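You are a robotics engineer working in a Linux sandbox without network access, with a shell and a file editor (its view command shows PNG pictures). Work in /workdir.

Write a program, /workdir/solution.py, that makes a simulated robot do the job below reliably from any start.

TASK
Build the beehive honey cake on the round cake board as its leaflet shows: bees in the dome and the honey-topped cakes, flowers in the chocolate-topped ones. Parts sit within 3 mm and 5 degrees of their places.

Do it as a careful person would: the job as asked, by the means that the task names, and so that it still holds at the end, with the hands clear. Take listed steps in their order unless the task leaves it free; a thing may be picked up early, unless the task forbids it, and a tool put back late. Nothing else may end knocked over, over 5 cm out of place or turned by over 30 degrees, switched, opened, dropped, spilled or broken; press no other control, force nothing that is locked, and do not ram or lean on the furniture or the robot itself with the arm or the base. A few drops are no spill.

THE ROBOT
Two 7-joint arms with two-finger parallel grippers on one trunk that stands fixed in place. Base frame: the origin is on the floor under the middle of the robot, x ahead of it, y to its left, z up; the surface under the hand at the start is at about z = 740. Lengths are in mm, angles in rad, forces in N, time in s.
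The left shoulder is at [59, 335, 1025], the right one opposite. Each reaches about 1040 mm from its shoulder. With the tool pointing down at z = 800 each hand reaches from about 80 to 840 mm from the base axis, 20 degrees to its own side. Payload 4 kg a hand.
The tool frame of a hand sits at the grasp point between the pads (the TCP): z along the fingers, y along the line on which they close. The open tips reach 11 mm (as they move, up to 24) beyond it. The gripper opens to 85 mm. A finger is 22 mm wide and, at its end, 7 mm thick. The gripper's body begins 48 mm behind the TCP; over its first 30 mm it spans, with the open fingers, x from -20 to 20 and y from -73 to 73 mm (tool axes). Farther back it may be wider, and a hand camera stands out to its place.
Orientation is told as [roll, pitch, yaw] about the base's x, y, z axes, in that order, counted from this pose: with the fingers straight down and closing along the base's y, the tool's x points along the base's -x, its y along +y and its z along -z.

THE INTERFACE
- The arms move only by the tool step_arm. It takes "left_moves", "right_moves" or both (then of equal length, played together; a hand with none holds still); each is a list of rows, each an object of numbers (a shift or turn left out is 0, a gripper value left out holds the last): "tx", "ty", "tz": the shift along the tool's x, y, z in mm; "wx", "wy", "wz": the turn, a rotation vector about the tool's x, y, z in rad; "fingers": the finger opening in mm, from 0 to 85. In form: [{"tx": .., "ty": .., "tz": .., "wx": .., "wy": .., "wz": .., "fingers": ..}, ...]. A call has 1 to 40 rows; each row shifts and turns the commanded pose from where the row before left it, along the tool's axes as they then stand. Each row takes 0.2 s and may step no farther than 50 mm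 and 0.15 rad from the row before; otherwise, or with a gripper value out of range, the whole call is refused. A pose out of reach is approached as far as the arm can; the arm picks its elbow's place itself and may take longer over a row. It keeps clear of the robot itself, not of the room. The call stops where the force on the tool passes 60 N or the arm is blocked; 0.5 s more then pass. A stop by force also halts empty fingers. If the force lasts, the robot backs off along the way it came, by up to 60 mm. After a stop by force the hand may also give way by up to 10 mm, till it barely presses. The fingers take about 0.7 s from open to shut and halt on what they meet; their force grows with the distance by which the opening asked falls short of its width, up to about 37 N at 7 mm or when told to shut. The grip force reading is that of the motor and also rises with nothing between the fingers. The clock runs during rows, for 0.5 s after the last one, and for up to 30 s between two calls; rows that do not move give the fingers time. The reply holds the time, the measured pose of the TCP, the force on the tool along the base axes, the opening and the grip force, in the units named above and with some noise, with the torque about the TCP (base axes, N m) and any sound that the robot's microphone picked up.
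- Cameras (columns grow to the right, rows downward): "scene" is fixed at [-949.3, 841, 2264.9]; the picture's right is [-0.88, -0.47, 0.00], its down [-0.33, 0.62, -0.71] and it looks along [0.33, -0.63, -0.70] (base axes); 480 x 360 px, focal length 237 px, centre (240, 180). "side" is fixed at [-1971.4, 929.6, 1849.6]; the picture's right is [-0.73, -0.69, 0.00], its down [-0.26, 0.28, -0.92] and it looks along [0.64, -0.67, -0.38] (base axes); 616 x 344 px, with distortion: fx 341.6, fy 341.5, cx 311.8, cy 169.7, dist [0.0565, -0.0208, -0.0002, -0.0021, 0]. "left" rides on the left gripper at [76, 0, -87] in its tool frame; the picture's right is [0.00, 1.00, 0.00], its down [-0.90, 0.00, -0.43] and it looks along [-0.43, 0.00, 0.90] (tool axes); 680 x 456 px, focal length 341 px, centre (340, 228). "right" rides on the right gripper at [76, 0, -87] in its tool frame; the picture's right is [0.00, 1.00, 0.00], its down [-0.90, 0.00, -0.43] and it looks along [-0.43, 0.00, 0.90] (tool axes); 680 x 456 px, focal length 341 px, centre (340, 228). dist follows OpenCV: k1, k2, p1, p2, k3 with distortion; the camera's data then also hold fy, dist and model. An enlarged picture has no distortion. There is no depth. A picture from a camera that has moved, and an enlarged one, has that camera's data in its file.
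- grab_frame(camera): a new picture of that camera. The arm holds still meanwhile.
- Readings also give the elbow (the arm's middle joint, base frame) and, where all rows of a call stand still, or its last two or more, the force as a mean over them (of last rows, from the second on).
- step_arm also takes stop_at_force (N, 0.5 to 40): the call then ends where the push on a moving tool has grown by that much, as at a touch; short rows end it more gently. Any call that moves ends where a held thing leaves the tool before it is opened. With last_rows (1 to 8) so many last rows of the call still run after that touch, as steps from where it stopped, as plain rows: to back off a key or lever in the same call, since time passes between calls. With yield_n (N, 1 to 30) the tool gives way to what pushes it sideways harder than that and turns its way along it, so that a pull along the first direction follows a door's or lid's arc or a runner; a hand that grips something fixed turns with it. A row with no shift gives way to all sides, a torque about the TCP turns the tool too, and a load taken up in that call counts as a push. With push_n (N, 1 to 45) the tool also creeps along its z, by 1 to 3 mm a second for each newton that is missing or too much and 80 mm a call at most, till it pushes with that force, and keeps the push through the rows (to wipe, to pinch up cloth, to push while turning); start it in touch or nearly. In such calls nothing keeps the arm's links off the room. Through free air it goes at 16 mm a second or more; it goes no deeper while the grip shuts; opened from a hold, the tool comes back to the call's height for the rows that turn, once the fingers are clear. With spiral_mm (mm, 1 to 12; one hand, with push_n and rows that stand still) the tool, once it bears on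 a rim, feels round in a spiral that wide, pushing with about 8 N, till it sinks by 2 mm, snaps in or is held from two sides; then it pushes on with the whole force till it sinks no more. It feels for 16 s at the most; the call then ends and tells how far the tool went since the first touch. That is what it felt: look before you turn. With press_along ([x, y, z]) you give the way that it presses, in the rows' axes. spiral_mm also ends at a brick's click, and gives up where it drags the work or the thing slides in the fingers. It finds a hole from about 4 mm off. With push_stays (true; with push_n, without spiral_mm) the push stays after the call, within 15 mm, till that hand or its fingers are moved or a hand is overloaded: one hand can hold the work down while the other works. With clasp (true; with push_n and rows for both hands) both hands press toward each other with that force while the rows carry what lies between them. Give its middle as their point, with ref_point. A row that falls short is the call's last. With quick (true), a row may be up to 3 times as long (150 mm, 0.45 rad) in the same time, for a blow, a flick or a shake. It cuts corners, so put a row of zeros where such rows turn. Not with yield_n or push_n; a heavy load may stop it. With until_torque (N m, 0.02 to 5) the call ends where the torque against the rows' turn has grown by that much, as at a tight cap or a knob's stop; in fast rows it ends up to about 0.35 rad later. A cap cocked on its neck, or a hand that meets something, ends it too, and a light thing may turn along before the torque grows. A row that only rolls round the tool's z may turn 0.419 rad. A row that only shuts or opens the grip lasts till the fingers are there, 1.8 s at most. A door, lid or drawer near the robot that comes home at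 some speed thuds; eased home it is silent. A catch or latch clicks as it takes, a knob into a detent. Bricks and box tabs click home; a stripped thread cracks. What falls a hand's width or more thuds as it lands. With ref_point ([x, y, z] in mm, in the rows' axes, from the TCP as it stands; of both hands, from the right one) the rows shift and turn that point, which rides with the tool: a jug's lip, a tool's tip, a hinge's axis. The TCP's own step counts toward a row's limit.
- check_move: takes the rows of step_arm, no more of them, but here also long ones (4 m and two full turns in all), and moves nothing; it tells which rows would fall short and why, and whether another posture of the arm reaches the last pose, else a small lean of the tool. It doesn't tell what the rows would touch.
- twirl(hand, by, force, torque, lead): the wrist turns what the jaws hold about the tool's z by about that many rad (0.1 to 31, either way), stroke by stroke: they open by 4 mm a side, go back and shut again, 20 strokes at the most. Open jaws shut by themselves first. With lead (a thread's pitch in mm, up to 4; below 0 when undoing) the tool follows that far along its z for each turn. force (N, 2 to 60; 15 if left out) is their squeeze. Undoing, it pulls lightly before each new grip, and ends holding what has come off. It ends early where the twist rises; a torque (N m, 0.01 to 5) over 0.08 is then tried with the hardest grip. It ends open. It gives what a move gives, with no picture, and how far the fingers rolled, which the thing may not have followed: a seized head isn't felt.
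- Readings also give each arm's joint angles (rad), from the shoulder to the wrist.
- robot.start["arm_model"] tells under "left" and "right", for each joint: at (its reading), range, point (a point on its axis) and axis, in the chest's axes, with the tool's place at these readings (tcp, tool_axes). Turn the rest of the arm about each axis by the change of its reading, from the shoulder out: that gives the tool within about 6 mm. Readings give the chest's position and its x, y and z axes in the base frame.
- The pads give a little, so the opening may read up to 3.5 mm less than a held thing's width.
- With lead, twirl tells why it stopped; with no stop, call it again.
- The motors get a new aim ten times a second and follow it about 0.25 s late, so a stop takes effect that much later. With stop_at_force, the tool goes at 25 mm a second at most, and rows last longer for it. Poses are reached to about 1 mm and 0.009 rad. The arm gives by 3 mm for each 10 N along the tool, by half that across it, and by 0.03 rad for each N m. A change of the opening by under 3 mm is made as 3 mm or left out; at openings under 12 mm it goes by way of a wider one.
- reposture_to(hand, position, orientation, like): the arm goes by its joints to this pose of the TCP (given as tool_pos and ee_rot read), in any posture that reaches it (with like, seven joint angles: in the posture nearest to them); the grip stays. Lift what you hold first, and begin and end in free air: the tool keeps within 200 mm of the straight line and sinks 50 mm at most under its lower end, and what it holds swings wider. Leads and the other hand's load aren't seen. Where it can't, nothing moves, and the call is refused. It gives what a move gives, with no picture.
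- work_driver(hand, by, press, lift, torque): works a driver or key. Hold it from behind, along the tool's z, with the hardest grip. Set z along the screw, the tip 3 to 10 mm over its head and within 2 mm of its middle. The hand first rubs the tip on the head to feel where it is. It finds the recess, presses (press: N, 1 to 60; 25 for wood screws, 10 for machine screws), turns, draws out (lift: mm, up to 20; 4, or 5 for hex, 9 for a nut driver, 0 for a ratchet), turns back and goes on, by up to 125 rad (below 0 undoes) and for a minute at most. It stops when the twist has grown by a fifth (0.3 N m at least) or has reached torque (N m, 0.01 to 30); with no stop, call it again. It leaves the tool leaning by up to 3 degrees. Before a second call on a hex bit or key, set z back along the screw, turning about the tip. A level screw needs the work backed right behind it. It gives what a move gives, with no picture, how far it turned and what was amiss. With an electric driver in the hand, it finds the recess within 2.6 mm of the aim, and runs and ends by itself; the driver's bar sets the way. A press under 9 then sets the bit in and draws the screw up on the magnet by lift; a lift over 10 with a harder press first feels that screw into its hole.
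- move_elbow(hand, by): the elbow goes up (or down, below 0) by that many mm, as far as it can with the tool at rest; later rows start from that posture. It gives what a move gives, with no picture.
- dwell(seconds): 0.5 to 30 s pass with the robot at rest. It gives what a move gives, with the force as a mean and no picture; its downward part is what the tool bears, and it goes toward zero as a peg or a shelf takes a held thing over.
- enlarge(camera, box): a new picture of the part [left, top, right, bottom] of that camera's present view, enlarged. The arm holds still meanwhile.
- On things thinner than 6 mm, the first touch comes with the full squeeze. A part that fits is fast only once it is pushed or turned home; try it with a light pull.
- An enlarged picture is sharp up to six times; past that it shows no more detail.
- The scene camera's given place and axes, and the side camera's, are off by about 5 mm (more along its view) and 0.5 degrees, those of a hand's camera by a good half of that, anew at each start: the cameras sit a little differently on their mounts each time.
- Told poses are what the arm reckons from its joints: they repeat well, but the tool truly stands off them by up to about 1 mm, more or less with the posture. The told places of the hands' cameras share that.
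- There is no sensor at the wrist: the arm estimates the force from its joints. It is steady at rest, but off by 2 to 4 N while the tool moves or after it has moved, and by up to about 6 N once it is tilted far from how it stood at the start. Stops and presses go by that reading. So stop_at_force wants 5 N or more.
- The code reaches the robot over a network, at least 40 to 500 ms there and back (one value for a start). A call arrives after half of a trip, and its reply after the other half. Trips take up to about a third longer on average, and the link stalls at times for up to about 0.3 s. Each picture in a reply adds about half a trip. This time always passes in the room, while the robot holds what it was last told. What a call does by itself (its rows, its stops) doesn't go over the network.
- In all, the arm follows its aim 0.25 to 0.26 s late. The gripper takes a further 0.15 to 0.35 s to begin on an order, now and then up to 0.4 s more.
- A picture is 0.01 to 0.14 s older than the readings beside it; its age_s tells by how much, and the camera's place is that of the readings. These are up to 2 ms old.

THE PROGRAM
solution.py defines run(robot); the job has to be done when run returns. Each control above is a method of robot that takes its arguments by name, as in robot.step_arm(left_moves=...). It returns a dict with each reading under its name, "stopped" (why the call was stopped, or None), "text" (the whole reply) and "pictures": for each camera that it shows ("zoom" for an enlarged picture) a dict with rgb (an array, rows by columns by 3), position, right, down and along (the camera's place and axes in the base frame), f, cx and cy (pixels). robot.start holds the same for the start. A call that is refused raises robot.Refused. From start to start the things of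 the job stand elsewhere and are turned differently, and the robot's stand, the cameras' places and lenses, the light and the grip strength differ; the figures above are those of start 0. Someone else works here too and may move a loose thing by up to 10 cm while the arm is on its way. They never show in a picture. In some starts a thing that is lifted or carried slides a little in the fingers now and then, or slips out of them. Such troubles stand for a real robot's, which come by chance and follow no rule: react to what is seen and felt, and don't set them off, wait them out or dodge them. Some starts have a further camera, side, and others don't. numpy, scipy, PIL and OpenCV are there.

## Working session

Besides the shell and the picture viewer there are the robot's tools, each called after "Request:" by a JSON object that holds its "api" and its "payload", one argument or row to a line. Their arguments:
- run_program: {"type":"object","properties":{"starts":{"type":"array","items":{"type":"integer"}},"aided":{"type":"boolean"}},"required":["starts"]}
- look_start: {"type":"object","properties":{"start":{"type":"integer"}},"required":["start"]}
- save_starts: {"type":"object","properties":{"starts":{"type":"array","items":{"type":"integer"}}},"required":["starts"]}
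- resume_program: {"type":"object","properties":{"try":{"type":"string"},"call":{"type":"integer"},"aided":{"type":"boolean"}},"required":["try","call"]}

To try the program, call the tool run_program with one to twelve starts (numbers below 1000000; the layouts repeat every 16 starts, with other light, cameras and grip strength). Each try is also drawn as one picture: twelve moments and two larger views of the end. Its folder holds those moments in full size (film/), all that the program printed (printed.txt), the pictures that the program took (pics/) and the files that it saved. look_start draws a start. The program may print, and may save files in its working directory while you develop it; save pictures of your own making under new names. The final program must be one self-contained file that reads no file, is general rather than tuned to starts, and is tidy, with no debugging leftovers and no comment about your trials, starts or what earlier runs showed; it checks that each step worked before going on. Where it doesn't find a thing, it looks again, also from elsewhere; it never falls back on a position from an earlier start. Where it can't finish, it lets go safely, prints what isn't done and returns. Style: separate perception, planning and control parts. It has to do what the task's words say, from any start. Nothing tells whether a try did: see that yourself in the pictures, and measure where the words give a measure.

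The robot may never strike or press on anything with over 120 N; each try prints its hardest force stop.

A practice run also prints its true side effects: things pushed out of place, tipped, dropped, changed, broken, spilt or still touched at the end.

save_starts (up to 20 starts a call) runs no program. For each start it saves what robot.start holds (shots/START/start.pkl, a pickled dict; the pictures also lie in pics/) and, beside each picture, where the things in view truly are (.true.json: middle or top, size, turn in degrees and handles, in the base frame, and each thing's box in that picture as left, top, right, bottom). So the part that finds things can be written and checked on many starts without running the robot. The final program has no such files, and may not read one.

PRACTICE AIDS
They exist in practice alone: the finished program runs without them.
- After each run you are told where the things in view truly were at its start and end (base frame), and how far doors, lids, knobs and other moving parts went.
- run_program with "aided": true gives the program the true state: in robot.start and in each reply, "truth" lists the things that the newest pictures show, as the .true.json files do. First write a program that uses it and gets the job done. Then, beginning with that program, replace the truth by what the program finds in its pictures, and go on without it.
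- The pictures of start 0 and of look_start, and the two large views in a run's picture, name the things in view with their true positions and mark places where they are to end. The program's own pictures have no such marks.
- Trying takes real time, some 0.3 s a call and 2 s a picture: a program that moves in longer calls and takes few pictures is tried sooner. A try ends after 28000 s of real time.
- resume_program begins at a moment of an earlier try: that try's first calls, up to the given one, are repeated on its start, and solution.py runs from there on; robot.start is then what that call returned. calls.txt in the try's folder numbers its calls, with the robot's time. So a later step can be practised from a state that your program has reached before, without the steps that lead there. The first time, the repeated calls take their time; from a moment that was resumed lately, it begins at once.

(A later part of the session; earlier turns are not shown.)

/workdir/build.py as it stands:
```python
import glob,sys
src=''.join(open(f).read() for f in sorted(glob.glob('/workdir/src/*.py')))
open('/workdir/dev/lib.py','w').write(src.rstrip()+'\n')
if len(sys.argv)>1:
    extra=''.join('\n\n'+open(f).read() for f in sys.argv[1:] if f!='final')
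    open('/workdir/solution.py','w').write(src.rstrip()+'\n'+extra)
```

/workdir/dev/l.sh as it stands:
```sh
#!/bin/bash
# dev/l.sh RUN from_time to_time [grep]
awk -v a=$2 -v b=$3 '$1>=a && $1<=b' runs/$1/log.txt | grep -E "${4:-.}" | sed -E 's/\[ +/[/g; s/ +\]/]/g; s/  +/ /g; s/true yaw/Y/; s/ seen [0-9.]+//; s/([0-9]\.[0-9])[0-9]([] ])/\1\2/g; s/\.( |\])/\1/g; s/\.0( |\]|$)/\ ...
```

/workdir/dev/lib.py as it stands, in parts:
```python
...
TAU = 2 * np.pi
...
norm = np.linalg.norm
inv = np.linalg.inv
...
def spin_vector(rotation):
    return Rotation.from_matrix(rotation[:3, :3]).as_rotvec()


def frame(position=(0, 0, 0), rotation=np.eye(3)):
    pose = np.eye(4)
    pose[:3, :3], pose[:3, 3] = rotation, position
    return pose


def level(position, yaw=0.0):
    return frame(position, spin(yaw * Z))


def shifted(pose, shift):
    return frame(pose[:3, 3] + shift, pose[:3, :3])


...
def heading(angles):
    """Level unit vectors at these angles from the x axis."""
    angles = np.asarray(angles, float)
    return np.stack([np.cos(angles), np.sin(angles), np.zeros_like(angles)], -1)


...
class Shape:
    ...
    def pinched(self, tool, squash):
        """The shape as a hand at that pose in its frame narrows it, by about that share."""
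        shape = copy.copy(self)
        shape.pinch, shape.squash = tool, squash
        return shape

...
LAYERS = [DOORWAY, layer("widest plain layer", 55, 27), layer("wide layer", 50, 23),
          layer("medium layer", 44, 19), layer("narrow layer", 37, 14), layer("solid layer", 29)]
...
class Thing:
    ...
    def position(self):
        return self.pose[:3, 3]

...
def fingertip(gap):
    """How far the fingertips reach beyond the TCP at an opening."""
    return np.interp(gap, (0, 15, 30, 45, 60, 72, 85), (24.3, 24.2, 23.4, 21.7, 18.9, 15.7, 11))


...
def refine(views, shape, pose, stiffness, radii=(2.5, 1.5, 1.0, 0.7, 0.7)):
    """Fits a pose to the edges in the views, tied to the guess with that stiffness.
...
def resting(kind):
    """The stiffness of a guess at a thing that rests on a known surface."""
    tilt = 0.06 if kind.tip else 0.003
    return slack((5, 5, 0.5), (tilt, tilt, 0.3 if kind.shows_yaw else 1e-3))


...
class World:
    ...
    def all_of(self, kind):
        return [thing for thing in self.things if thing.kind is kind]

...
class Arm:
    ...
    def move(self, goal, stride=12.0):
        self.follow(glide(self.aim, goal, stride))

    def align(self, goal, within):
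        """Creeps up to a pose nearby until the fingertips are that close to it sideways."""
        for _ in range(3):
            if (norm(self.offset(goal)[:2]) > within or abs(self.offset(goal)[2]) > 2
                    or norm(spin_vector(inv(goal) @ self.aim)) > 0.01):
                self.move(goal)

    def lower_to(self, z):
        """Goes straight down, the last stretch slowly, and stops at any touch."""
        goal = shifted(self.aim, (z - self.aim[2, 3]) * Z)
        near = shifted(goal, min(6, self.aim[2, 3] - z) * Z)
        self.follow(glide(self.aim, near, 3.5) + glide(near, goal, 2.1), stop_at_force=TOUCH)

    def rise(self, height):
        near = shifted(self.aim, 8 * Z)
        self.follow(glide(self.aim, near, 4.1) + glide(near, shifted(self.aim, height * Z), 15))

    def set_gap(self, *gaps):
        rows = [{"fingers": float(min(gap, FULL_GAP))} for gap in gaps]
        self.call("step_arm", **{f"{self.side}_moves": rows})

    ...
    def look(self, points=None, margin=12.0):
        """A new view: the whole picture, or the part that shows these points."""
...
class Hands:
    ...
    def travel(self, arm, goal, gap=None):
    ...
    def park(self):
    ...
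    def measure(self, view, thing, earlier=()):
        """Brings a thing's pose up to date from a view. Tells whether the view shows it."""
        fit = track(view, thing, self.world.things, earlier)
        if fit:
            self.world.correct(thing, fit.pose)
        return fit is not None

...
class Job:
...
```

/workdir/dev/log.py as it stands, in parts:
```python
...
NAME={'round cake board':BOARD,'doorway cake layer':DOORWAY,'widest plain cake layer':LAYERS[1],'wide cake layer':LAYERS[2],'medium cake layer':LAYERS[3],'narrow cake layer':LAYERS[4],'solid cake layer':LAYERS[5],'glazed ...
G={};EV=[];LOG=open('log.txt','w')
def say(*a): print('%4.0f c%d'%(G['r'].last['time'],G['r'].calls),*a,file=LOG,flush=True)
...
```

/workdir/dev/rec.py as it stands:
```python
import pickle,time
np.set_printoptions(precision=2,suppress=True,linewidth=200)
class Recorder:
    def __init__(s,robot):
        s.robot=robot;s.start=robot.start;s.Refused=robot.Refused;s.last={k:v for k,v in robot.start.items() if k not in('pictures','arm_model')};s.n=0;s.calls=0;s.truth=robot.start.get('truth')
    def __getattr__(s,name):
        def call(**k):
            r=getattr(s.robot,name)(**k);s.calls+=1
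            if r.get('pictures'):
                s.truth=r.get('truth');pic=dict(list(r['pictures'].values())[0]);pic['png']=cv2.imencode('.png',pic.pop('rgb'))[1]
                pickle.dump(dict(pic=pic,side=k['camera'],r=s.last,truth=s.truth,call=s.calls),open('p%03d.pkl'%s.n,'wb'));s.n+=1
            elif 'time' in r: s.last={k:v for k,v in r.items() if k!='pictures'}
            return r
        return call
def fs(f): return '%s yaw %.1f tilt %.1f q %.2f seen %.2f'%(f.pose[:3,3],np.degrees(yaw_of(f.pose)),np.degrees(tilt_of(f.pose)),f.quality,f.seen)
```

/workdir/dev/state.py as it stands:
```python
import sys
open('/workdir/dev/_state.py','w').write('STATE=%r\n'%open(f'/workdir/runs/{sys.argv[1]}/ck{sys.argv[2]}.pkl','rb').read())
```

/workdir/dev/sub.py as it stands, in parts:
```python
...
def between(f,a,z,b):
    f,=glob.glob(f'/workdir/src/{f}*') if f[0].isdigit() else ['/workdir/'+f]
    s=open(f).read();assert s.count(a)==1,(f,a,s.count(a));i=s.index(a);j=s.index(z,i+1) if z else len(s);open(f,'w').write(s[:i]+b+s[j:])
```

```bash
cd /workdir && dev/l.sh 017_start10 236 266 | sed 's/; the commanded.*//' | cut -c1-150; dev/l.sh 017_start10 315 440 'PLAN|CHECK|held|lowered|p[0-9]+ honey' | cut -c1-150 | head -32;  dev/l.sh 017_start10 615 660 | cut -c1-150
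```

```text
 236 c151 p66 medium la [588.5 104.6 808] yaw -29.7 tilt 0 q 1 d [0 -0.1 0] ERR [1.5 0.6 0] Y -29 tilt 0 foot 808
 236 c151 CHECK medium layer 0.1/0 True
 236 c151 FILL 3 medium layer True
 236 c151 PLAN narrow layer [698 -207 740] 0s right cost 0.4 w74 lean 15 az -30 cam^ > goal lean 15 az 45 cam^
 245 c154 p67 narrow la [698.2 -206.8 740] yaw -0 tilt 0 q 1 d [0 -0.2 0] ERR [0.3 0.1 0] Y -157 tilt 0 foot 740
 247 c156 p68 narrow la [698.2 -207 740] yaw 0 tilt 0 q 1 d [-0 -0.2 0] ERR [0.2 -0.1 0] Y -157 tilt 0 foot 740
 250 c157 lowered off [0.6 0 0.2] F [1.2 0.8 2.6] gap 82.5 grip 0
 251 c158 gap asked 66.6 is 62.9 force 20.1
 252 c159 MISHAP stopped in row 2 (right hand): the held thing left the tool
 254 c161 p69 held q 0.9 sq 0 d [1.1 -0.1 0.7] turn [0.4 -0.2 0.1] ERR [0.2 -0.4 -0.2] Y -155 tilt 0 foot 788
 254 c161 PLAN narrow layer [698 -207 788] 0s right cost 0.3 w74 HELD > goal lean 15 az 44 cam^
 258 c163 p70 held q 0.9 sq 0 d [0 0.1 0] turn [-0.3 0 -0.1] ERR [0.6 0.3 -0.5] Y -80 tilt 1 foot 874
 258 c163 p70 board [587.4 104.3 766] yaw -90 tilt 0 q 0.9 d [-1.1 -0.4 0] ERR [-0.6 0.3 0] Y -90 tilt 0 foot 740
 260 c165 p71 held q 1 sq 0 d [-0.1 -0 -0] turn [0.1 -0 0] ERR [0.4 -0.1 -0] Y -80 tilt 1 foot 834
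 260 c165 p71 board [587.5 104.1 766] yaw -90 tilt 0 q 0.9 d [0.1 -0.2 0] ERR [-0.5 0.2 0] Y -90 tilt 0 foot 740
 262 c166 lowered off [0.5 0.4 -0] F [0.5 1.5 3.4] gap 67.6 grip 1.8
 263 c167 gap asked 82 is 82.5 force 0
 265 c169 p72 narrow la [587.4 104.4 824] yaw 75 tilt 0 q 1 d [-0.1 0.3 0] ERR [-0.6 0.4 0] Y -80 tilt 0 foot 824
 265 c169 CHECK narrow layer 0.3/0 True
 265 c169 FILL 4 narrow layer True
 265 c169 PLAN solid layer [791 -372 740] 0s right cost 0.3 w58 lean 15 az 0 cam^ > goal lean 15 az 45 cam^
 315 c200 CHECK dome 0.8/0 True
 315 c200 PLAN honey-topped cake [642 -416 740] 0s right cost 3.6 w44 lean 15 az 50 cam^ > goal lean 15 az 60 cam^
 319 c202 p83 honey-top [641.5 -415.4 740] yaw 19.9 tilt 0 q 0.8 d [0 0.2 0] ERR [-0.4 0.6 0] Y 20 tilt 0 foot 740
 321 c204 p84 honey-top [641.4 -415.4 740] yaw 19.9 tilt 0 q 0.8 d [-0.1 -0.1 0] ERR [-0.5 0.5 0] Y 20 tilt 0 foot 740
 326 c206 lowered off [0.3 0.5 -0.4] F [-1.2 1.5 1] gap 52.4 grip 0.1
 335 c210 p85 held q 0.9 sq 0 d [-11.2 0.5 7.3] turn [-1.2 -6.1 -0.4] ERR [-3.6 -6.2 -9.9] Y 30 tilt 0 foot 811
 337 c212 p86 held q 0.9 sq 0 d [-0.3 0.1 0.1] turn [-0.2 -0.4 -0.3] ERR [-2.6 -4.9 -11.2] Y 29 tilt 6 foot 778
 343 c216 lowered off [-0.6 0.6 0.4] F [0.6 0.6 3.2] gap 39.7 grip 2.8
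 346 c219 p87 honey-top [669.4 157.9 764.7] yaw 29.9 tilt 12.2 q 0.8 d [3.2 7.6 4.7] ERR [-0.1 -0.1 0.4] Y 30 tilt 11 foot 758
 346 c219 CHECK honey-topped cake 6.6/12.2 False
 346 c219 PLAN honey-topped cake [669 158 765] 0s left cost 1.6 w44 lean 15 az 59 cam^ > goal lean 3 az -17 cam-
 360 c223 p88 honey-top [670.3 157.8 765.8] yaw 30.2 tilt 11.3 q 0.9 d [0.9 -0.1 1.1] ERR [0.9 0.1 1.5] Y 30 tilt 11 foot 758
 361 c225 p89 honey-top [670 158 765.2] yaw 30.2 tilt 11.5 q 0.9 d [-0.3 0.3 -0.7] ERR [0.7 0.2 0.9] Y 30 tilt 11 foot 758
 365 c226 lowered off [-0.5 -0.4 -0.5] F [-0.6 -1.1 1.6] gap 52.1 grip 0.3
 372 c230 p90 held q 0.9 sq 0.1 d [0.1 0.1 -0.1] turn [-0.4 -0.3 0.5] ERR [1.3 0.8 0.5] Y -30 tilt 1 foot 809
 374 c232 p91 held q 0.9 sq 0.1 d [-0.1 0.1 0] turn [-0.2 -0 0.1] ERR [1.3 0.5 0.2] Y -30 tilt 1 foot 769
 380 c236 lowered off [-0.1 -0.5 0.2] F [-1.6 -0.5 1.4] gap 40 grip 2.9
 383 c239 p92 honey-top [666.7 150.3 760] yaw -29.8 tilt 0 q 0.9 d [-0.1 -0.1 0] ERR [0.8 0.4 0] Y -30 tilt 0 foot 760
 383 c239 CHECK honey-topped cake 0.1/0.1 True
 383 c239 PLAN honey-topped cake [408 -286 740] 0s left cost 0.9 w44 lean 15 az -96 cam^ > goal lean 15 az 60 cam^
 390 c241 p93 honey-top [410 -286.5 740] yaw -5.7 tilt 0 q 0.9 d [1.9 -0.2 0] ERR [1 0.4 0] Y 114 tilt 0 foot 740
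 391 c243 p94 honey-top [409.8 -286.6 740] yaw -5.8 tilt 0 q 0.9 d [-0.2 -0 0] ERR [0.9 0.4 0] Y 114 tilt 0 foot 740
 397 c246 lowered off [0.4 0.6 -0] F [-1.5 -0.4 -0.2] gap 52.7 grip 0.3
 405 c250 p95 held q 0.9 sq 0 d [-11.6 0 7.2] turn [-0.3 -7.1 -1] ERR [-2.8 -5.9 -10.3] Y -90 tilt 0 foot 811
 407 c252 p96 held q 0.9 sq 0 d [-0.3 0.1 0.2] turn [-0.2 -0.1 0.2] ERR [-3 -5 -10.9] Y -90 tilt 7 foot 778
 411 c254 lowered off [0.1 -0.1 -0.4] F [-1.6 0.2 1.6] gap 39.7 grip 3.1
 414 c257 p97 honey-top [593 18.2 760.7] yaw 152.2 tilt 12.5 q 0.7 d [4.2 4.6 0.7] ERR [0.2 -1.7 -3.7] Y -89 tilt 11 foot 758
 414 c257 CHECK honey-topped cake 3.0/12.7 False
 414 c257 PLAN honey-topped cake [593 18 761] 0s left cost 1.3 w44 lean 15 az 62 cam^ > goal lean 7 az -5 cam^
 416 c259 p98 honey-top [592.5 21.5 765.2] yaw 151.1 tilt 12.8 q 0.8 d [-0.5 3.2 4.6] ERR [0.9 0.3 0.9] Y -89 tilt 11 foot 758
 417 c261 p99 honey-top [592.4 21.3 765.3] yaw 151 tilt 12 q 0.9 d [-0.1 -0.2 0] ERR [1 0.3 1] Y -89 tilt 11 foot 758
 421 c262 lowered off [-0.2 0.1 0.2] F [-0.6 0.1 1.5] gap 52.4 grip 0
 615 c372 p132 sugar bee [588.3 105 884] yaw -88.5 tilt 0.7 q 0.9 d [0 -0.1 0] ERR [0.4 0.1 0.4] Y -88 tilt 1 foot 860
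 615 c372 CHECK sugar bee 0.1/1.3 True
 615 c372 FILL 13 sugar bee True
 615 c372 PLAN sugar bee [393 -144 747] 3s right cost 7 w22.8 lean 35 az -68 camv > hold lean 56 az 114 cam^
 629 c376 p133 sugar bee [391.9 -143.8 747] yaw -151.2 tilt 89.8 q 0.9 d [-0.6 -0.2 0] ERR [-295.7 -36 -0] Y -116 tilt 90 foot 738
 631 c378 p134 sugar bee [392.1 -144.2 747] yaw -151.1 tilt 90 q 0.9 d [0.2 -0.4 0] ERR [-295.5 -36.4 0] Y -116 tilt 90 foot 738
 635 c380 lowered off [-0.2 0.4 0.3] F [1.7 0.4 2.3] gap 30.4 grip 0
 636 c381 gap asked 21.3 is 22.9 force 3.4
 642 c384 p135 held q 0.9 sq 0 d [0.4 -0.1 0.4] turn [0.3 -0 -0.1] ERR [-100.7 128.8 107.1] Y -116 tilt 90 foot 738
 642 c384 p135 honey-top [587.6 14.3 760] yaw 30.1 tilt 0 q 0.8 d [-1.9 0.2 0] ERR [-0.3 0.4 0] Y 149 tilt 0 foot 760
 644 c386 p136 held q 0.9 sq 0 d [-0.1 -0 0.1] turn [-0 -0.2 -0.1] ERR [-102.3 128.2 66.1] Y -116 tilt 90 foot 738
 644 c386 p136 honey-top [595.7 -1.1 788.8] yaw 28.2 tilt 18.3 q 0.8 d [8.1 -15.5 28.9] ERR [5.2 -10.8 28.1] Y 149 tilt 0 foot 760
 647 c388 lowered off [-0.1 0.3 0.5] F [-2.5 0.3 4.7] gap 22.9 grip 3.7
 648 c389 gap asked 30.8 is 30.4 force 0.1
 650 c391 p137 sugar bee NONE ERR [-100.4 123 71.3] Y -116 tilt 90 foot 738
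 650 c391 MISHAP the sugar bee isn't where it was
 650 c392 detect p138 0s []
 650 c392 detect p138 0s []
 650 c392 detect p138 0s []
 650 c392 detect p138 0s []
 650 c392 detect p138 0s []
 650 c392 detect p138 0s []
 650 c392 detect p138 0s []
 650 c392 detect p138 0s []
 650 c392 p138 sugar bee NONE ERR [2.5 -97.6 -58.4] Y -88 tilt 1 foot 860
```

```bash
cd /workdir && python3 -m dev.ev 017_start10 2 84 85 135 136
```

```text
(no output)
```

View /workdir/view/a.png

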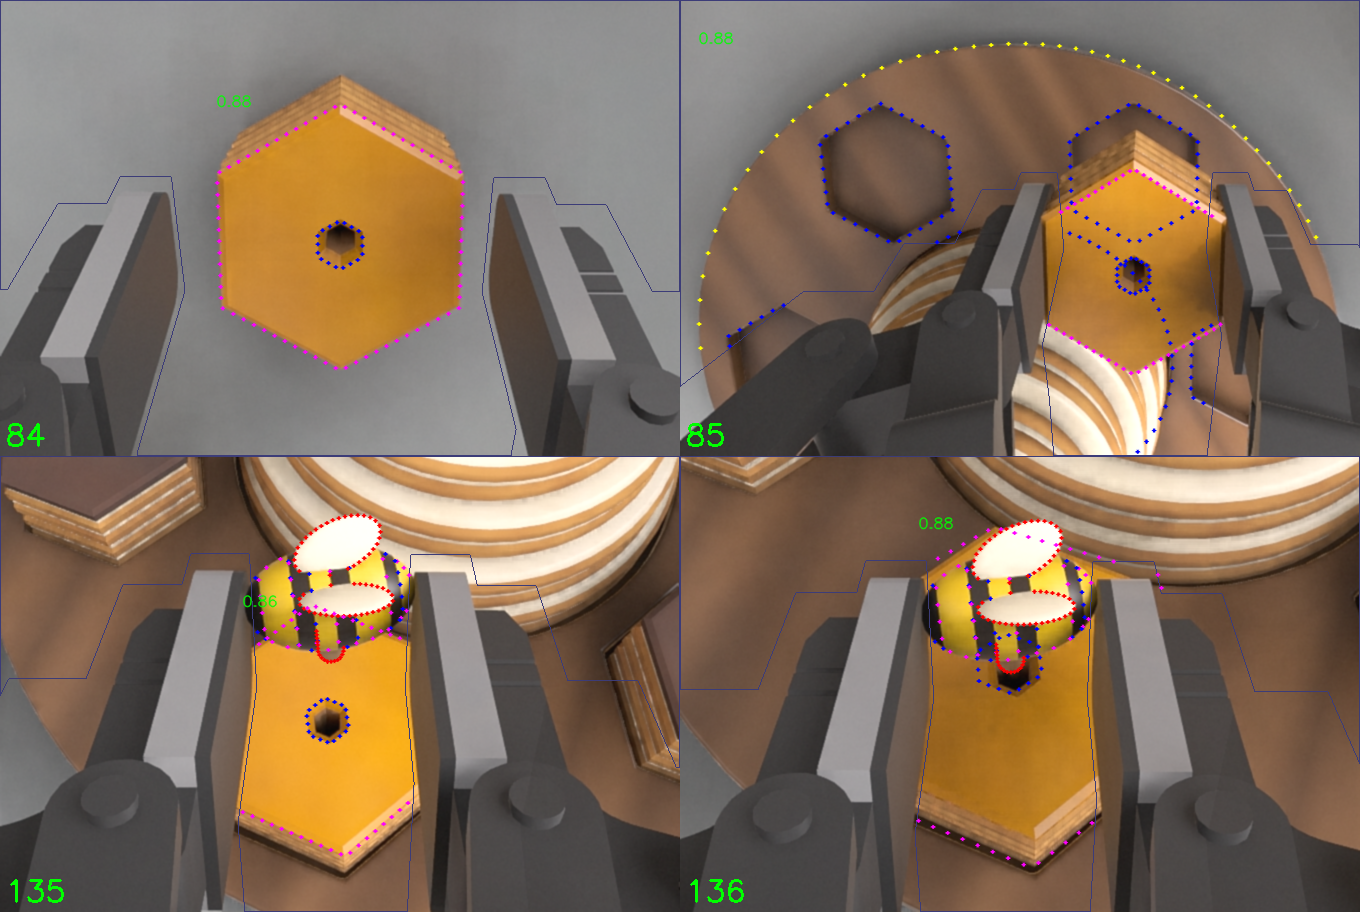

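```bash
cd /workdir && dev/l.sh 017_start11 140 480 | grep -v board | sed 's/; the commanded.*//' | cut -c1-140 | awk '/FILL 2 /{s=1} /PLAN medium/{s=0} /FILL 3 /{s=1} /PLAN dome/{s=0} /FILL 6/{s=1} !s' | grep -v detect | head -75
```

```text
 142 c86 lowered off [0.4 -0.2 -0.2] F [-0.2 1.3 0.8] gap 37.9 grip 0
 144 c87 gap asked 26.5 is 28.4 force 6.2
 150 c90 p45 held q 1 sq 0 d [0.7 0 0.4] turn [-0.8 0.4 -0] ERR [0.4 -0.8 1.1] Y -90 tilt 1 foot 808
 152 c92 p46 held q 1 sq 0 d [0.1 0 -0.1] turn [-0 0.1 -0] ERR [-0.2 -0.5 0.7] Y -90 tilt 1 foot 768
 158 c96 lowered off [0.1 0.3 0.5] F [0 1.3 -1.4] gap 27.2 grip 2
 160 c97 gap asked 38.1 is 37.9 force 0.1
 162 c99 p47 doorway l [663.2 98.3 760] yaw -89.3 tilt 0 q 1 d [0 0.4 0] ERR [0.3 -0.7 0] Y -90 tilt 0 foot 760
 166 c101 p48 doorway l [662.6 98.3 760] yaw -89.3 tilt 0 q 1 d [-0.6 0 0] ERR [-0.4 -0.7 0] Y -90 tilt 0 foot 760
 166 c101 door yaw -90 ERR [-0.4 -0.7 0] Y -90 tilt 0 foot 760
 166 c101 CHECK doorway layer 0.7/0.7 True
 166 c101 FILL 0 doorway layer True
 166 c101 PLAN widest plain layer [712 314 740] 0s left cost 0.3 w30.3 lean 0 az 60 cam- > goal lean 0 az -14 cam-
 172 c103 p49 widest pl [711.4 314.5 740] yaw -0 tilt 0 q 1 d [-0.2 0.2 0] ERR [0.4 -0.4 0] Y 72 tilt 0 foot 740
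 174 c105 p50 widest pl [711.4 314.6 740] yaw -0 tilt 0 q 1 d [0 0 0] ERR [0.4 -0.4 0] Y 72 tilt 0 foot 740
 177 c106 lowered off [0 0.4 -0.1] F [1.7 1.3 0.6] gap 37.9 grip 0
 179 c107 gap asked 26.7 is 28.4 force 4.8
 184 c110 p51 held q 1 sq 0 d [1.5 -0.4 0.3] turn [1.1 1.4 0] ERR [0.8 -0.8 1.1] Y -2 tilt 1 foot 824
 186 c112 p52 held q 0.9 sq 0 d [0.2 -0.2 -0.2] turn [0.4 0.2 0] ERR [0.5 -0.1 1] Y -2 tilt 0 foot 785
 192 c115 lowered off [0.3 -0.1 0.9] F [-0.5 0.1 1.5] gap 27.6 grip 2.1
 193 c116 gap asked 38.3 is 38.4 force 0
 195 c118 p53 widest pl [659.7 100.4 776] yaw -74.3 tilt 0 q 1 d [-3.3 2.4 0] ERR [0.7 -0.5 2] Y 2 tilt 0 foot 774
 195 c118 CHECK widest plain layer 4.1/0 False
 195 c118 PLAN widest plain layer [660 100 776] 0s left cost 0.4 w30.3 lean 0 az -14 cam- > goal lean 0 az -14 cam-
 198 c120 p54 widest pl [659.3 100.5 776] yaw -74.3 tilt 0 q 1 d [-0.4 0 0] ERR [0.4 -0.5 2] Y 2 tilt 0 foot 774
 200 c122 p55 widest pl [659.3 100.5 776] yaw -74.3 tilt 0 q 1 d [-0 0 0] ERR [0.3 -0.5 2] Y 2 tilt 0 foot 774
 203 c123 lowered off [-0.2 -0.8 -0.4] F [0.9 1 0.4] gap 38.4 grip 0
 205 c124 MISHAP stopped in row 3 (left hand): the held thing left the tool
 206 c125 MISHAP stopped in row 1 (left hand): the held thing left the tool
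 208 c126 CHECK widest plain layer 4.5/0 False
 208 c126 PLAN widest plain layer [659 101 776] 0s left cost 0.4 w30.3 lean 0 az -44 cam- > goal lean 0 az -29 cam-
 211 c128 p56 widest pl [650.1 89.9 776] yaw -0.1 tilt 0 q 1 d [-9.2 -10.6 0] ERR [0.2 -0 2] Y -10 tilt 0 foot 774
 211 c128 MISHAP it lies otherwise than it seemed
 211 c128 CHECK widest plain layer 15.2/0 False
 211 c128 PLAN widest plain layer [650 90 776] 0s left cost 0.4 w30.3 lean 0 az -15 cam- > goal lean 0 az -14 cam-
 214 c130 p57 widest pl [650.4 90.1 776] yaw -0.1 tilt 0 q 1 d [0.2 0.1 0] ERR [0.4 0.1 2] Y -10 tilt 0 foot 774
 216 c132 p58 widest pl [650.3 90.1 776] yaw -0.1 tilt 0 q 1 d [-0 0.1 0] ERR [0.4 0.2 2] Y -10 tilt 0 foot 774
 219 c133 lowered off [0.1 -0.1 -0.3] F [-0.2 0.4 -0.7] gap 38.4 grip 0
 221 c134 gap asked 26.7 is 28.4 force 5.5
 224 c137 p59 held q 0.9 sq 0.1 d [1.2 -0 1.4] turn [0.4 0.4 -0] ERR [0.4 -0.3 1.9] Y -9 tilt 1 foot 822
 227 c139 p60 held q 0.9 sq 0.1 d [-0.1 -0.1 0.5] turn [0.6 -0.3 -0] ERR [0.9 -0.3 0.5] Y -9 tilt 1 foot 784
 231 c141 lowered off [-0.2 -0.1 -0.3] F [-0.4 2.3 -1.5] gap 27.2 grip 2.3
 232 c142 gap asked 38.3 is 38.4 force 0.1
 234 c144 p61 widest pl [662.2 98.2 776] yaw 0.8 tilt 0 q 1 d [-0.8 0.3 0] ERR [0.3 -0.7 2] Y -9 tilt 0 foot 774
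 234 c144 CHECK widest plain layer 0.9/0 True
 234 c144 FILL 1 widest plain layer True
 234 c144 PLAN wide layer [735 450 740] 0s left cost 0.2 w29.8 lean 0 az -75 cam- > goal lean 0 az -29 cam-
 238 c146 p62 wide laye [734.7 450 740] yaw -0 tilt 0 q 1 d [-0.3 0.1 0] ERR [-0.2 0.1 0] Y -90 tilt 0 foot 740
 240 c148 p63 wide laye [734.7 450 740] yaw -0 tilt 0 q 1 d [-0 -0 0] ERR [-0.2 0.1 0] Y -90 tilt 0 foot 740
 243 c149 lowered off [-0.5 0.2 0.2] F [-0.2 1.6 -1.5] gap 38.4 grip 0.1
 244 c150 gap asked 26.2 is 27.6 force 4.9
 250 c153 p64 held q 1 sq 0 d [0 0.2 0.2] turn [-0.3 0.8 0] ERR [0.3 -0.5 0.2] Y -44 tilt 1 foot 841
 252 c155 p65 held q 1 sq 0 d [0.3 0.1 -0.2] turn [-0.4 0.3 0] ERR [0.8 -1.1 1.2] Y -43 tilt 0 foot 801
 256 c157 lowered off [-0.5 0.1 0.2] F [-1.2 0.4 -2] gap 26.7 grip 1.8
 258 c158 gap asked 37.8 is 37.7 force 0.1
 260 c160 p66 wide laye [662.4 98.1 792] yaw 45.7 tilt 0 q 1 d [-0.7 -0 0] ERR [0.5 -0.9 2] Y -43 tilt 0 foot 790
 260 c160 CHECK wide layer 0.7/0 True
 260 c160 PLAN medium layer [372 260 740] 0s left cost 1.1 w28.5 lean 15 az 165 camv > goal lean 15 az 76 camv
 264 c162 p67 medium la [372 259.7 740] yaw 0 tilt 0 q 1 d [-0.2 -0.2 0] ERR [0.1 -0.2 0] Y -7 tilt 0 foot 740
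 266 c164 p68 medium la [372 259.7 740] yaw 0 tilt 0 q 1 d [-0.1 -0.1 0] ERR [-0 -0.3 0] Y -7 tilt 0 foot 740
 268 c165 MISHAP stopped in row 7 (left hand): the force on the tool changed by as much as was asked
 271 c166 PLAN medium layer [372 260 740] 0s left cost 1.2 w28.5 lean 15 az -165 camv > goal lean 15 az 76 camv
 273 c168 p69 medium la [370.9 259.9 740] yaw -0 tilt 0 q 1 d [-1.1 0.2 0] ERR [-0.1 -0.1 0] Y -7 tilt 0 foot 740
 275 c170 p70 medium la [370.9 259.8 740] yaw -0 tilt 0 q 1 d [0 -0.1 0] ERR [-0.1 -0.1 0] Y -7 tilt 0 foot 740
 278 c171 lowered off [-0 -0.4 -0] F [-0.4 1 0.4] gap 37.7 grip 0.1
 280 c172 gap asked 24.9 is 26.7 force 6.7
 286 c175 p71 held q 0.9 sq 0.1 d [-4.3 0.2 0.4] turn [0.2 -0 -0.1] ERR [-0.4 -1.1 0.6] Y -122 tilt 0 foot 859
 289 c177 p72 held q 0.9 sq 0.1 d [0.6 0 -0.7] turn [-0 0.4 0] ERR [-0.5 -2.5 1] Y -122 tilt 0 foot 818
 296 c181 lowered off [-0.1 -0.5 0] F [-0.2 0.3 2] gap 26 grip 3.1
 297 c182 gap asked 36.5 is 36.8 force 0.1
 299 c184 p73 medium la [663.2 98.7 808] yaw -119.3 tilt 0 q 1 d [0.2 0.8 0] ERR [0.2 -1.2 2] Y -122 tilt 0 foot 806
 299 c184 CHECK medium layer 0.8/0 True
 357 c216 PLAN dome [811 -339 740] 0s right cost 0.7 w40 lean 26 az 30 cam^ > goal lean 26 az 46 cam^
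 362 c218 p84 dome [810 -338.3 740] yaw -0 tilt 0 q 0.9 d [-1.2 0.1 0] ERR [0 -0.4 -0.1] Y 141 tilt 0 foot 740
 364 c220 p85 dome NONE ERR [-85 -47.4 -0.1] Y 142 tilt 0 foot 740
 364 c220 MISHAP the dome isn't where it was
```

```bash
cd /workdir && for r in 017_start10 017_start11 013_start2; do grep -E "gap asked|lowered|PLAN|left the tool" runs/$r/log.txt | awk '/PLAN/{k=$4" "$5} /gap asked/{if($9>1){g=$5" "$7" "$9}else{g=""}} /left the/{if(g!="")print k,g,"LEFT"} /lowered/{if(g!="")print k,g,"->",$(NF-2),$NF; g=""}' | grep sugar | head -16 | tr '\n' ';'; echo; done
cat > dev/x2.py <<'E'
def rd(a,n=3):
    s='%.1f/%.1f'%(a.gap,a.grip_force)
    for _ in range(n):
        with suppress(Mishap): a.call('dwell',seconds=.5)
        s+=' %.1f/%.1f'%(a.gap,a.grip_force)
    return s
def tru(k):
    T=G['r'].truth;T=T['things'] if isinstance(T,dict) else T
    u=[u for u in T if NAME.get(u['name']) is k][0];return np.r_[u['centre'],u['yaw'],u['tilt']],u
def trial(j,t,mode,sq,az):
    h=j.hands;a=h.active;k=t.kind;axis=heading(az);turn=np.c_[np.cross(Z,axis),axis,-Z];inner=np.sqrt(k.bore**2-121)
    if mode=='wall': w=k.radius-inner;off=(k.radius+inner)/2;op=w+8;gaps=w-sq+3.05*np.arange(2,-1,-1)
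    else: w=2*inner-14;off=0;op=w-9;gaps=w+sq-3.05*np.arange(2,-1,-1)
    T=lambda:frame(t.position+off*axis+((2.5 if mode=='wall' else 9.5)+fingertip(w))*Z,turn)
    if norm((inv(a.aim)@T())[:2,3])>15 or norm(spin_vector(inv(a.aim)@T()))>.5: h.travel(a,shifted(T(),40*Z),op)
    a.set_gap(op);a.move(shifted(T(),22*Z));v=a.look(t.hull);p0,u=tru(k);t.pose=level((*p0[:2],740));h.measure(v,t);t.pose=level((*t.position[:2],740))
    a.align(shifted(T(),22*Z),.8);out=''
    try:
        a.lower_to(T()[2,3]);a.set_gap(*gaps);out=rd(a,2);a.rise(20);out+=' up '+rd(a,0);a.look();out+=' %s'%(tru(k)[0]-p0);a.lower_to(T()[2,3]+.5)
    except Mishap as m: out+=' MISHAP '+str(m)[:60]
    with suppress(Mishap): a.set_gap(op)
    with suppress(Mishap): a.rise(22)
    a.look();say('X',k.name[:6],mode,sq,out,'end',tru(k)[0]-p0,tru(k)[1].get('size'))
def build(j):
    for k,az in((LAYERS[1],.26),(LAYERS[3],0)):
        t=j.world.all_of(k)[0]
        for mode,sq in(('in',1.5),('in',3),('in',4.5),('wall',1.5),('wall',2.5),('wall',3.6)):
            for d in(0,.1,.2): trial(j,t,mode,sq,az+d+TAU/2)
Job.build=build;Job.finish=lambda j:None
E
python3 dev/state.py 017_start0 102 && python3 build.py dev/rec.py dev/_state.py dev/log.py dev/x2.py
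```

```text
sugar bee 21.2 22.9 14.6 -> 22.9 4.6;sugar bee 21.4 22.9 4.3 -> 22.9 4.4;sugar bee 21.3 22.9 3.4 -> 22.9 3.7;sugar bee 21.2 22.9 13.6 -> 22.9 4.4;sugar bee 20.9 22.9 6.6 -> 22.9 6.4;sugar bee 21.4 22.9 3.4 -> 22.9 3.4;sugar bee 21.3 22.9 5.2 -> 22.9 4.9;sugar flower 20.7 22.3 3.4 -> 22.3 3.0;sugar flower 20.7 22.3 3.3 -> 22.3 3.2;sugar flower 18.4 20.8 8.4 -> 20.8 8.6;sugar flower 20.7 22.0 5.6 -> 22.0 5.8;sugar flower 18.4 20.8 7.5 -> 20.8 7.7;
sugar bee 21.2 22.8 3.6 -> 22.8 3.4;sugar bee 21.4 22.8 3.8 -> 22.8 4.0;sugar bee 21.2 22.8 3.8 -> 22.8 3.4;sugar bee 21.4 22.8 3.0 -> 22.8 2.7;sugar bee 21.3 22.8 4.0 -> 22.8 3.0;sugar bee 12.2 14.0 3.2 -> 14.0 3.7;sugar bee 21.2 22.8 3.7 -> 22.8 3.5;sugar bee 12.1 14.0 15.3 -> 14.0 4.0;sugar flower 20.7 22.4 3.3 -> 22.4 3.8;sugar flower 20.7 22.0 4.2 -> 22.0 3.4;sugar flower 20.7 22.0 3.6 -> 22.0 3.4;
sugar bee 32.9 34.0 2.5 -> 34.0 2.3;sugar bee 21.5 22.8 4.0 -> 22.8 3.6;sugar bee 21.4 22.8 4.5 -> 22.8 4.8;sugar bee 12.2 13.9 4.6 -> 13.9 5.2;sugar bee 20.7 22.8 5.3 -> 22.8 5.7;sugar bee 21.5 22.8 3.0 -> 22.8 3.5;sugar bee 21.4 22.8 3.6 LEFT;sugar bee 21.4 22.8 3.6 -> 21.8 0.0;sugar bee 32.9 34.0 4.5 -> 34.0 4.5;sugar bee 21.5 22.8 3.8 -> 22.8 4.5;sugar bee 21.4 22.8 4.6 -> 22.4 3.0;sugar bee 21.5 22.8 5.1 -> 22.8 5.0;sugar bee 21.5 22.8 4.0 -> 22.8 3.7;sugar bee 21.4 22.8 5.3 -> 22.8 4.8;sugar bee 21.5 22.8 4.9 -> 22.8 4.0;sugar bee 21.4 22.8 4.5 -> 22.8 4.5;
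```

Request:
{"api": "resume_program", "payload": {
  "try": "017_start0",
  "call": 102,
  "aided": true
}}

```text
start 0: the program ran to its end; ended at 970 s after 479 calls; force stops 0; side effects: none; picture: runs/018_start0/film.png
truly, at the start (base frame, mm): round cake board middle [653.0, 95.0, 753.0], turned -89.0 degrees; doorway cake layer middle [458.0, 364.0, 748.0], turned 85.0 degrees; widest plain cake layer middle [754.0, 300.0, 748.0], turned -91.0 degrees; wide cake layer middle [845.0, 448.0, 748.0], turned 9.0 degrees; medium cake layer middle [611.0, 476.0, 748.0], turned 119.0 degrees; solid cake layer middle [865.0, -184.0, 748.0], turned -74.0 degrees; glazed cake dome middle [718.0, -277.0, 751.0], turned -153.0 degrees; honey-topped comb cake middle [614.0, -96.0, 756.0], turned 132.0 degrees; chocolate-topped comb cake middle [762.0, -102.0, 756.0], turned 165.0 degrees; honey-topped comb cake middle [949.0, -159.0, 756.0], turned 13.0 degrees; chocolate-topped comb cake middle [405.0, -113.0, 756.0], turned 88.0 degrees; honey-topped comb cake middle [335.0, -245.0, 756.0], turned -17.0 degrees; chocolate-topped comb cake middle [623.0, -249.0, 756.0], turned -124.0 degrees; sugar bee middle [682.0, -129.0, 747.0], turned -154.0 degrees; sugar flower middle [617.0, -425.0, 756.0], turned -166.0 degrees; sugar bee middle [632.0, -383.0, 747.0], turned -91.0 degrees
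truly, at the end (base frame, mm): round cake board middle [653.0, 95.0, 753.0], turned -89.0 degrees; doorway cake layer middle [653.0, 96.0, 768.0], turned -90.0 degrees; widest plain cake layer middle [754.0, 296.0, 748.0], turned -92.0 degrees; wide cake layer middle [845.0, 448.0, 748.0], turned 9.0 degrees; medium cake layer middle [611.0, 474.0, 748.0], turned 118.0 degrees; narrow cake layer middle [788.0, -430.0, 748.0], turned 140.0 degrees; solid cake layer middle [865.0, -184.0, 748.0], turned -74.0 degrees; honey-topped comb cake middle [614.0, -96.0, 756.0], turned 132.0 degrees; chocolate-topped comb cake middle [762.0, -102.0, 756.0], turned 165.0 degrees; honey-topped comb cake middle [949.0, -159.0, 756.0], turned 13.0 degrees; chocolate-topped comb cake middle [405.0, -113.0, 756.0], turned 88.0 degrees; honey-topped comb cake middle [335.0, -245.0, 756.0], turned -17.0 degrees; chocolate-topped comb cake middle [623.0, -249.0, 756.0], turned -124.0 degrees; sugar bee middle [632.0, -383.0, 747.0], turned -91.0 degrees; sugar flower middle [467.0, -95.0, 756.0], turned -105.0 degrees; doorway gable cookie middle [710.0, 585.0, 795.0], turned -90.0 degrees
```

```bash
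cd /workdir; dev/l.sh 018_start0 0 9999 ' X ' | cut -d' ' -f3- | cut -c1-190
```

```text
c16 X widest in 1.5 36.5/0.1 36.5/0 36.5/0.1 up 36.5/0 [0 0 19 0 0] end [0 -1 0 0 0] [110.0, 110.0, 16]
c30 X widest in 1.5 36.5/0.1 36.8/0.1 36.8/0.1 up 36.5/0.1 [-1 0 19 1 0] end [0 0 0 1 0] [110.0, 110.0, 16]
c44 X widest in 1.5 36.8/0.1 36.8/0 36.8/0.1 up 36.5/0.1 [0 -1 19 -1 0] end [0 -1 0 -1 0] [110.0, 110.0, 16]
c57 X widest in 3 38.1/0.1 38.1/0.1 38.1/0.1 up 38.1/0.1 [0 1 20 0 0] end [0 1 0 0 0] [110.0, 110.0, 16]
c70 X widest in 3 38.4/0 38.4/0.1 38.4/0 up 38.4/0.1 [-1 -1 20 0 0] end [-1 -1 0 0 0] [110.0, 110.0, 16]
c84 X widest in 3 38.4/0 38.4/0 38.4/0 up 38.4/0 [0 0 20 0 0] end [1 0 0 1 0] [110.0, 110.0, 16]
c98 X widest in 4.5 39.2/0 39.2/0.1 39.2/0 up 39.2/0.1 [0 0 20 0 0] end [0 0 0 0 0] [110.0, 110.0, 16]
c111 X widest in 4.5 40.0/0.1 40.0/0 40.0/0 up 40.0/0.1 [0 1 20 0 0] end [0 1 0 -1 0] [110.0, 110.0, 16]
c124 X widest in 4.5 40.3/0.1 40.3/0.1 40.3/0.1 up 40.3/0 [-1 0 20 0 0] end [0 -1 0 0 0] [110.0, 110.0, 16]
c139 X widest wall 1.5 29.6/1.2 29.1/0.8 29.1/0.9 up 29.6/2.1 [-1 -1 11 0 7] MISHAP stopped in row 6 (left hand): the force on the tool changed end [0 0 0 1 0] [110.0, 110.0, 16]
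c152 X widest wall 1.5 29.6/1 29.6/0.7 29.6/0.9 up 29.1/1.4 [-2 0 7 1 7] end [0 1 0 0 0] [110.0, 110.0, 16]
c165 X widest wall 1.5 29.6/1.7 29.1/0.6 29.1/0.6 up 29.6/1.3 [-1 -1 11 0 7] MISHAP stopped in row 6 (left hand): the force on the tool changed end [0 -2 0 -1 0] [110.0, 110.0, 16]
c177 X widest wall 2.5 28.5/12 28.5/3.2 28.0/2 MISHAP stopped in row 1 (left hand): the held thing left the tool; end [0 1 0 1 0] [110.0, 110.0, 16]
c190 X widest wall 2.5 28.8/3.8 28.5/1.1 28.5/1.7 up 28.5/0.8 [0 -1 18 -1 2] end [0 -1 0 -1 0] [110.0, 110.0, 16]
c202 X widest wall 2.5 28.5/13.2 28.5/1.3 28.5/2.1 MISHAP stopped in row 1 (left hand): the held thing left the tool; end [0 -1 0 -1 0] [110.0, 110.0, 16]
c215 X widest wall 3.6 27.5/4.2 27.5/2.5 27.2/2.9 up 27.2/3 [0 1 19 0 1] end [0 1 0 0 0] [110.0, 110.0, 16]
c226 X widest wall 3.6 28.0/8.7 36.8/0.5 24.8/26.7 MISHAP stopped in row 1 (left hand): the held thing left the tool; end [0 0 0 0 0] [110.0, 110.0, 16]
c239 X widest wall 3.6 28.0/7.3 26.9/3.9 26.9/3.6 up 26.9/3.4 [0 -1 19 0 1] end [0 -1 0 0 0] [110.0, 110.0, 16]
c253 X medium in 1.5 18.4/0 18.4/0 18.4/0.1 up 18.4/0 [0 0 19 0 0] end [1 0 0 0 0] [88.0, 88.0, 16]
c267 X medium in 1.5 17.9/0 17.9/0.2 17.9/0.1 up 17.9/0 [-1 0 19 0 0] end [0 0 0 0 0] [88.0, 88.0, 16]
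c280 X medium in 1.5 17.6/0.1 17.6/0 17.6/0.1 up 17.6/0.2 [0 0 19 0 0] end [-1 0 0 0 0] [88.0, 88.0, 16]
c293 X medium in 3 20.0/0.1 20.0/0 20.0/0.1 up 19.5/0.1 [0 0 19 0 0] end [0 0 0 0 0] [88.0, 88.0, 16]
c306 X medium in 3 19.5/0 19.5/0.1 19.5/0 up 19.5/0 [0 -1 19 0 0] end [0 0 0 0 0] [88.0, 88.0, 16]
c319 X medium in 3 19.2/0 19.2/0.1 19.2/0.1 up 19.2/0.1 [0 -1 19 0 0] end [1 -1 0 0 0] [88.0, 88.0, 16]
c332 X medium in 4.5 20.8/0.1 20.8/0 20.8/0.1 up 20.8/0.1 [0 1 19 0 0] end [0 0 0 0 0] [88.0, 88.0, 16]
c345 X medium in 4.5 21.1/0 21.1/0 21.1/0.1 up 21.1/0 [0 0 19 0 0] end [0 0 0 0 0] [88.0, 88.0, 16]
c358 X medium in 4.5 20.8/0.1 20.8/0.1 20.8/0.3 up 20.8/0 [0 0 19 0 0] end [0 0 0 0 0] [88.0, 88.0, 16]
c373 X medium wall 1.5 27.5/2.4 27.2/1.3 27.2/1.1 up 27.2/0.9 [0 0 18 0 1] end [0 0 0 0 0] [88.0, 88.0, 16]
c387 X medium wall 1.5 27.5/3.4 27.2/0.8 27.2/1.3 up 27.2/1.5 [0 -1 19 0 1] end [0 0 0 0 0] [88.0, 88.0, 16]
c400 X medium wall 1.5 27.5/2.1 27.2/0.3 27.2/0.7 up 27.5/0.8 [0 -1 19 -1 1] end [0 -1 0 -1 0] [88.0, 88.0, 16]
c413 X medium wall 2.5 27.2/3.6 26.9/2.2 26.9/1.1 up 26.4/1.3 [0 0 19 0 1] end [0 0 0 0 0] [88.0, 88.0, 16]
c426 X medium wall 2.5 27.2/5.5 26.4/2.2 26.4/2.7 up 26.4/2.5 [-1 1 19 0 0] end [0 1 0 0 0] [88.0, 88.0, 16]
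c440 X medium wall 2.5 27.2/3.4 26.9/1.3 26.9/1.3 up 26.4/1.6 [0 -1 19 0 1] end [0 0 0 0 0] [88.0, 88.0, 16]
c453 X medium wall 3.6 25.9/6 25.6/3.3 25.6/3.9 up 25.6/3.6 [-1 -1 20 0 0] end [-1 -1 0 0 0] [88.0, 88.0, 16]
c466 X medium wall 3.6 25.6/3.7 25.6/3.5 25.6/3.2 up 25.6/3.2 [0 1 19 1 0] end [1 1 0 1 0] [88.0, 88.0, 16]
c479 X medium wall 3.6 24.8/10.4 25.9/6.4 25.3/4.5 up 25.3/3.9 [-1 -1 20 -1 0] end [-1 -1 0 -1 0] [88.0, 88.0, 16]
```

```bash
cd /workdir && python3 - <<'E'
from dev.sub import *
sub('dev/x2.py',"inner=np.sqrt(k.bore**2-121)","inner=np.sqrt(abs(k.bore**2-121))")
sub('dev/x2.py',"    else: w=2*inner-14","    elif mode=='out': w=2*k.radius;off=0;op=w+8;gaps=w-sq+3.05*np.arange(2,-1,-1)\n    else: w=2*inner-14")
sub('dev/x2.py',"(2.5 if mode=='wall' else 9.5)","(9.5 if mode=='in' else k.waist-k.bite)")
sub('dev/x2.py',"    with suppress(Mishap): a.set_gap(op)\n    with suppress(Mishap): a.rise(22)\n    a.look();say('X',k.name[:6],mode,sq,out,'end',tru(k)[0]-p0,tru(k)[1].get('size'))",
"    try: a.set_gap(op);a.rise(22)\n    except Mishap as m: out+=' RELEASE '+str(m)[:60];a.rise(22)\n    v=a.look(t.hull);f=refine([v],k.shape.pinched(inv(t.pose)@a.pose,.01),t.pose,resting(k));say('X',k.name[:6],mode,sq,out,'end',tru(k)[0]-p0,'dent %.0f%% q%.0f'%(100*f.squash,100*f.quality))")
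between('dev/x2.py',"def build","Job.build",'''def build(j):
    for k,az,sqs in((LAYERS[1],3.4,(-1.5,-.5,.5,6,8)),(LAYERS[3],3.14,(-1.5,-.5,.5,6,8))):
        for sq in sqs: trial(j,j.world.all_of(k)[0],'in',sq,az)
    j.hands.park();j.hands.active=j.hands.arms[0]
    for k,az,sqs in((LAYERS[4],3,(2.5,4,5.5,7.4)),):
        for sq in sqs:
            for d in np.arange(5)*.09: trial(j,j.world.all_of(k)[0],'out',sq,az+d)
''')
E
python3 build.py dev/rec.py dev/_state.py dev/log.py dev/x2.py
```

```text
(no output)
```

Request:
{"api": "resume_program", "payload": {
  "try": "017_start0",
  "call": 102,
  "aided": true
}}

```text
start 0: the program ran to its end; ended at 421 s after 138 calls; force stops 0; side effects: none; picture: runs/019_start0/film.png
truly, at the start (base frame, mm): round cake board middle [653.0, 95.0, 753.0], turned -89.0 degrees; doorway cake layer middle [458.0, 364.0, 748.0], turned 85.0 degrees; widest plain cake layer middle [754.0, 300.0, 748.0], turned -91.0 degrees; wide cake layer middle [845.0, 448.0, 748.0], turned 9.0 degrees; medium cake layer middle [611.0, 476.0, 748.0], turned 119.0 degrees; solid cake layer middle [865.0, -184.0, 748.0], turned -74.0 degrees; glazed cake dome middle [718.0, -277.0, 751.0], turned -153.0 degrees; honey-topped comb cake middle [614.0, -96.0, 756.0], turned 132.0 degrees; chocolate-topped comb cake middle [762.0, -102.0, 756.0], turned 165.0 degrees; honey-topped comb cake middle [949.0, -159.0, 756.0], turned 13.0 degrees; chocolate-topped comb cake middle [405.0, -113.0, 756.0], turned 88.0 degrees; honey-topped comb cake middle [335.0, -245.0, 756.0], turned -17.0 degrees; chocolate-topped comb cake middle [623.0, -249.0, 756.0], turned -124.0 degrees; sugar bee middle [682.0, -129.0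, 747.0], turned -154.0 degrees; sugar flower middle [617.0, -425.0, 756.0], turned -166.0 degrees; sugar bee middle [632.0, -383.0, 747.0], turned -91.0 degrees
truly, at the end (base frame, mm): round cake board middle [653.0, 95.0, 753.0], turned -89.0 degrees; doorway cake layer middle [653.0, 96.0, 768.0], turned -90.0 degrees; widest plain cake layer middle [754.0, 299.0, 748.0], turned -90.0 degrees; wide cake layer middle [845.0, 448.0, 748.0], turned 9.0 degrees; medium cake layer middle [611.0, 475.0, 748.0], turned 119.0 degrees; narrow cake layer middle [788.0, -430.0, 748.0], turned 140.0 degrees; solid cake layer middle [865.0, -184.0, 748.0], turned -74.0 degrees; honey-topped comb cake middle [614.0, -96.0, 756.0], turned 132.0 degrees; chocolate-topped comb cake middle [762.0, -102.0, 756.0], turned 165.0 degrees; honey-topped comb cake middle [949.0, -159.0, 756.0], turned 13.0 degrees; chocolate-topped comb cake middle [405.0, -113.0, 756.0], turned 88.0 degrees; honey-topped comb cake middle [335.0, -245.0, 756.0], turned -17.0 degrees; chocolate-topped comb cake middle [623.0, -249.0, 756.0], turned -124.0 degrees; sugar bee middle [632.0, -383.0, 747.0], turned -91.0 degrees; sugar flower middle [467.0, -95.0, 756.0], turned -105.0 degrees; star die middle [355.0, -528.0, 763.0], turned -90.0 degrees
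^
  File "solution.py", line 2073, in trial
    if norm((inv(a.aim)@T())[:2,3])>15 or norm(spin_vector(inv(a.aim)@T()))>.5: h.travel(a,shifted(T(),40*Z),op)
                                                                                ~~~~~~~~^^^^^^^^^^^^^^^^^^^^^^^^
  File "solution.py", line 1588, in travel
    raise Mishap("the arm has no free way")
<run_path>.Mishap: the arm has no free way
```

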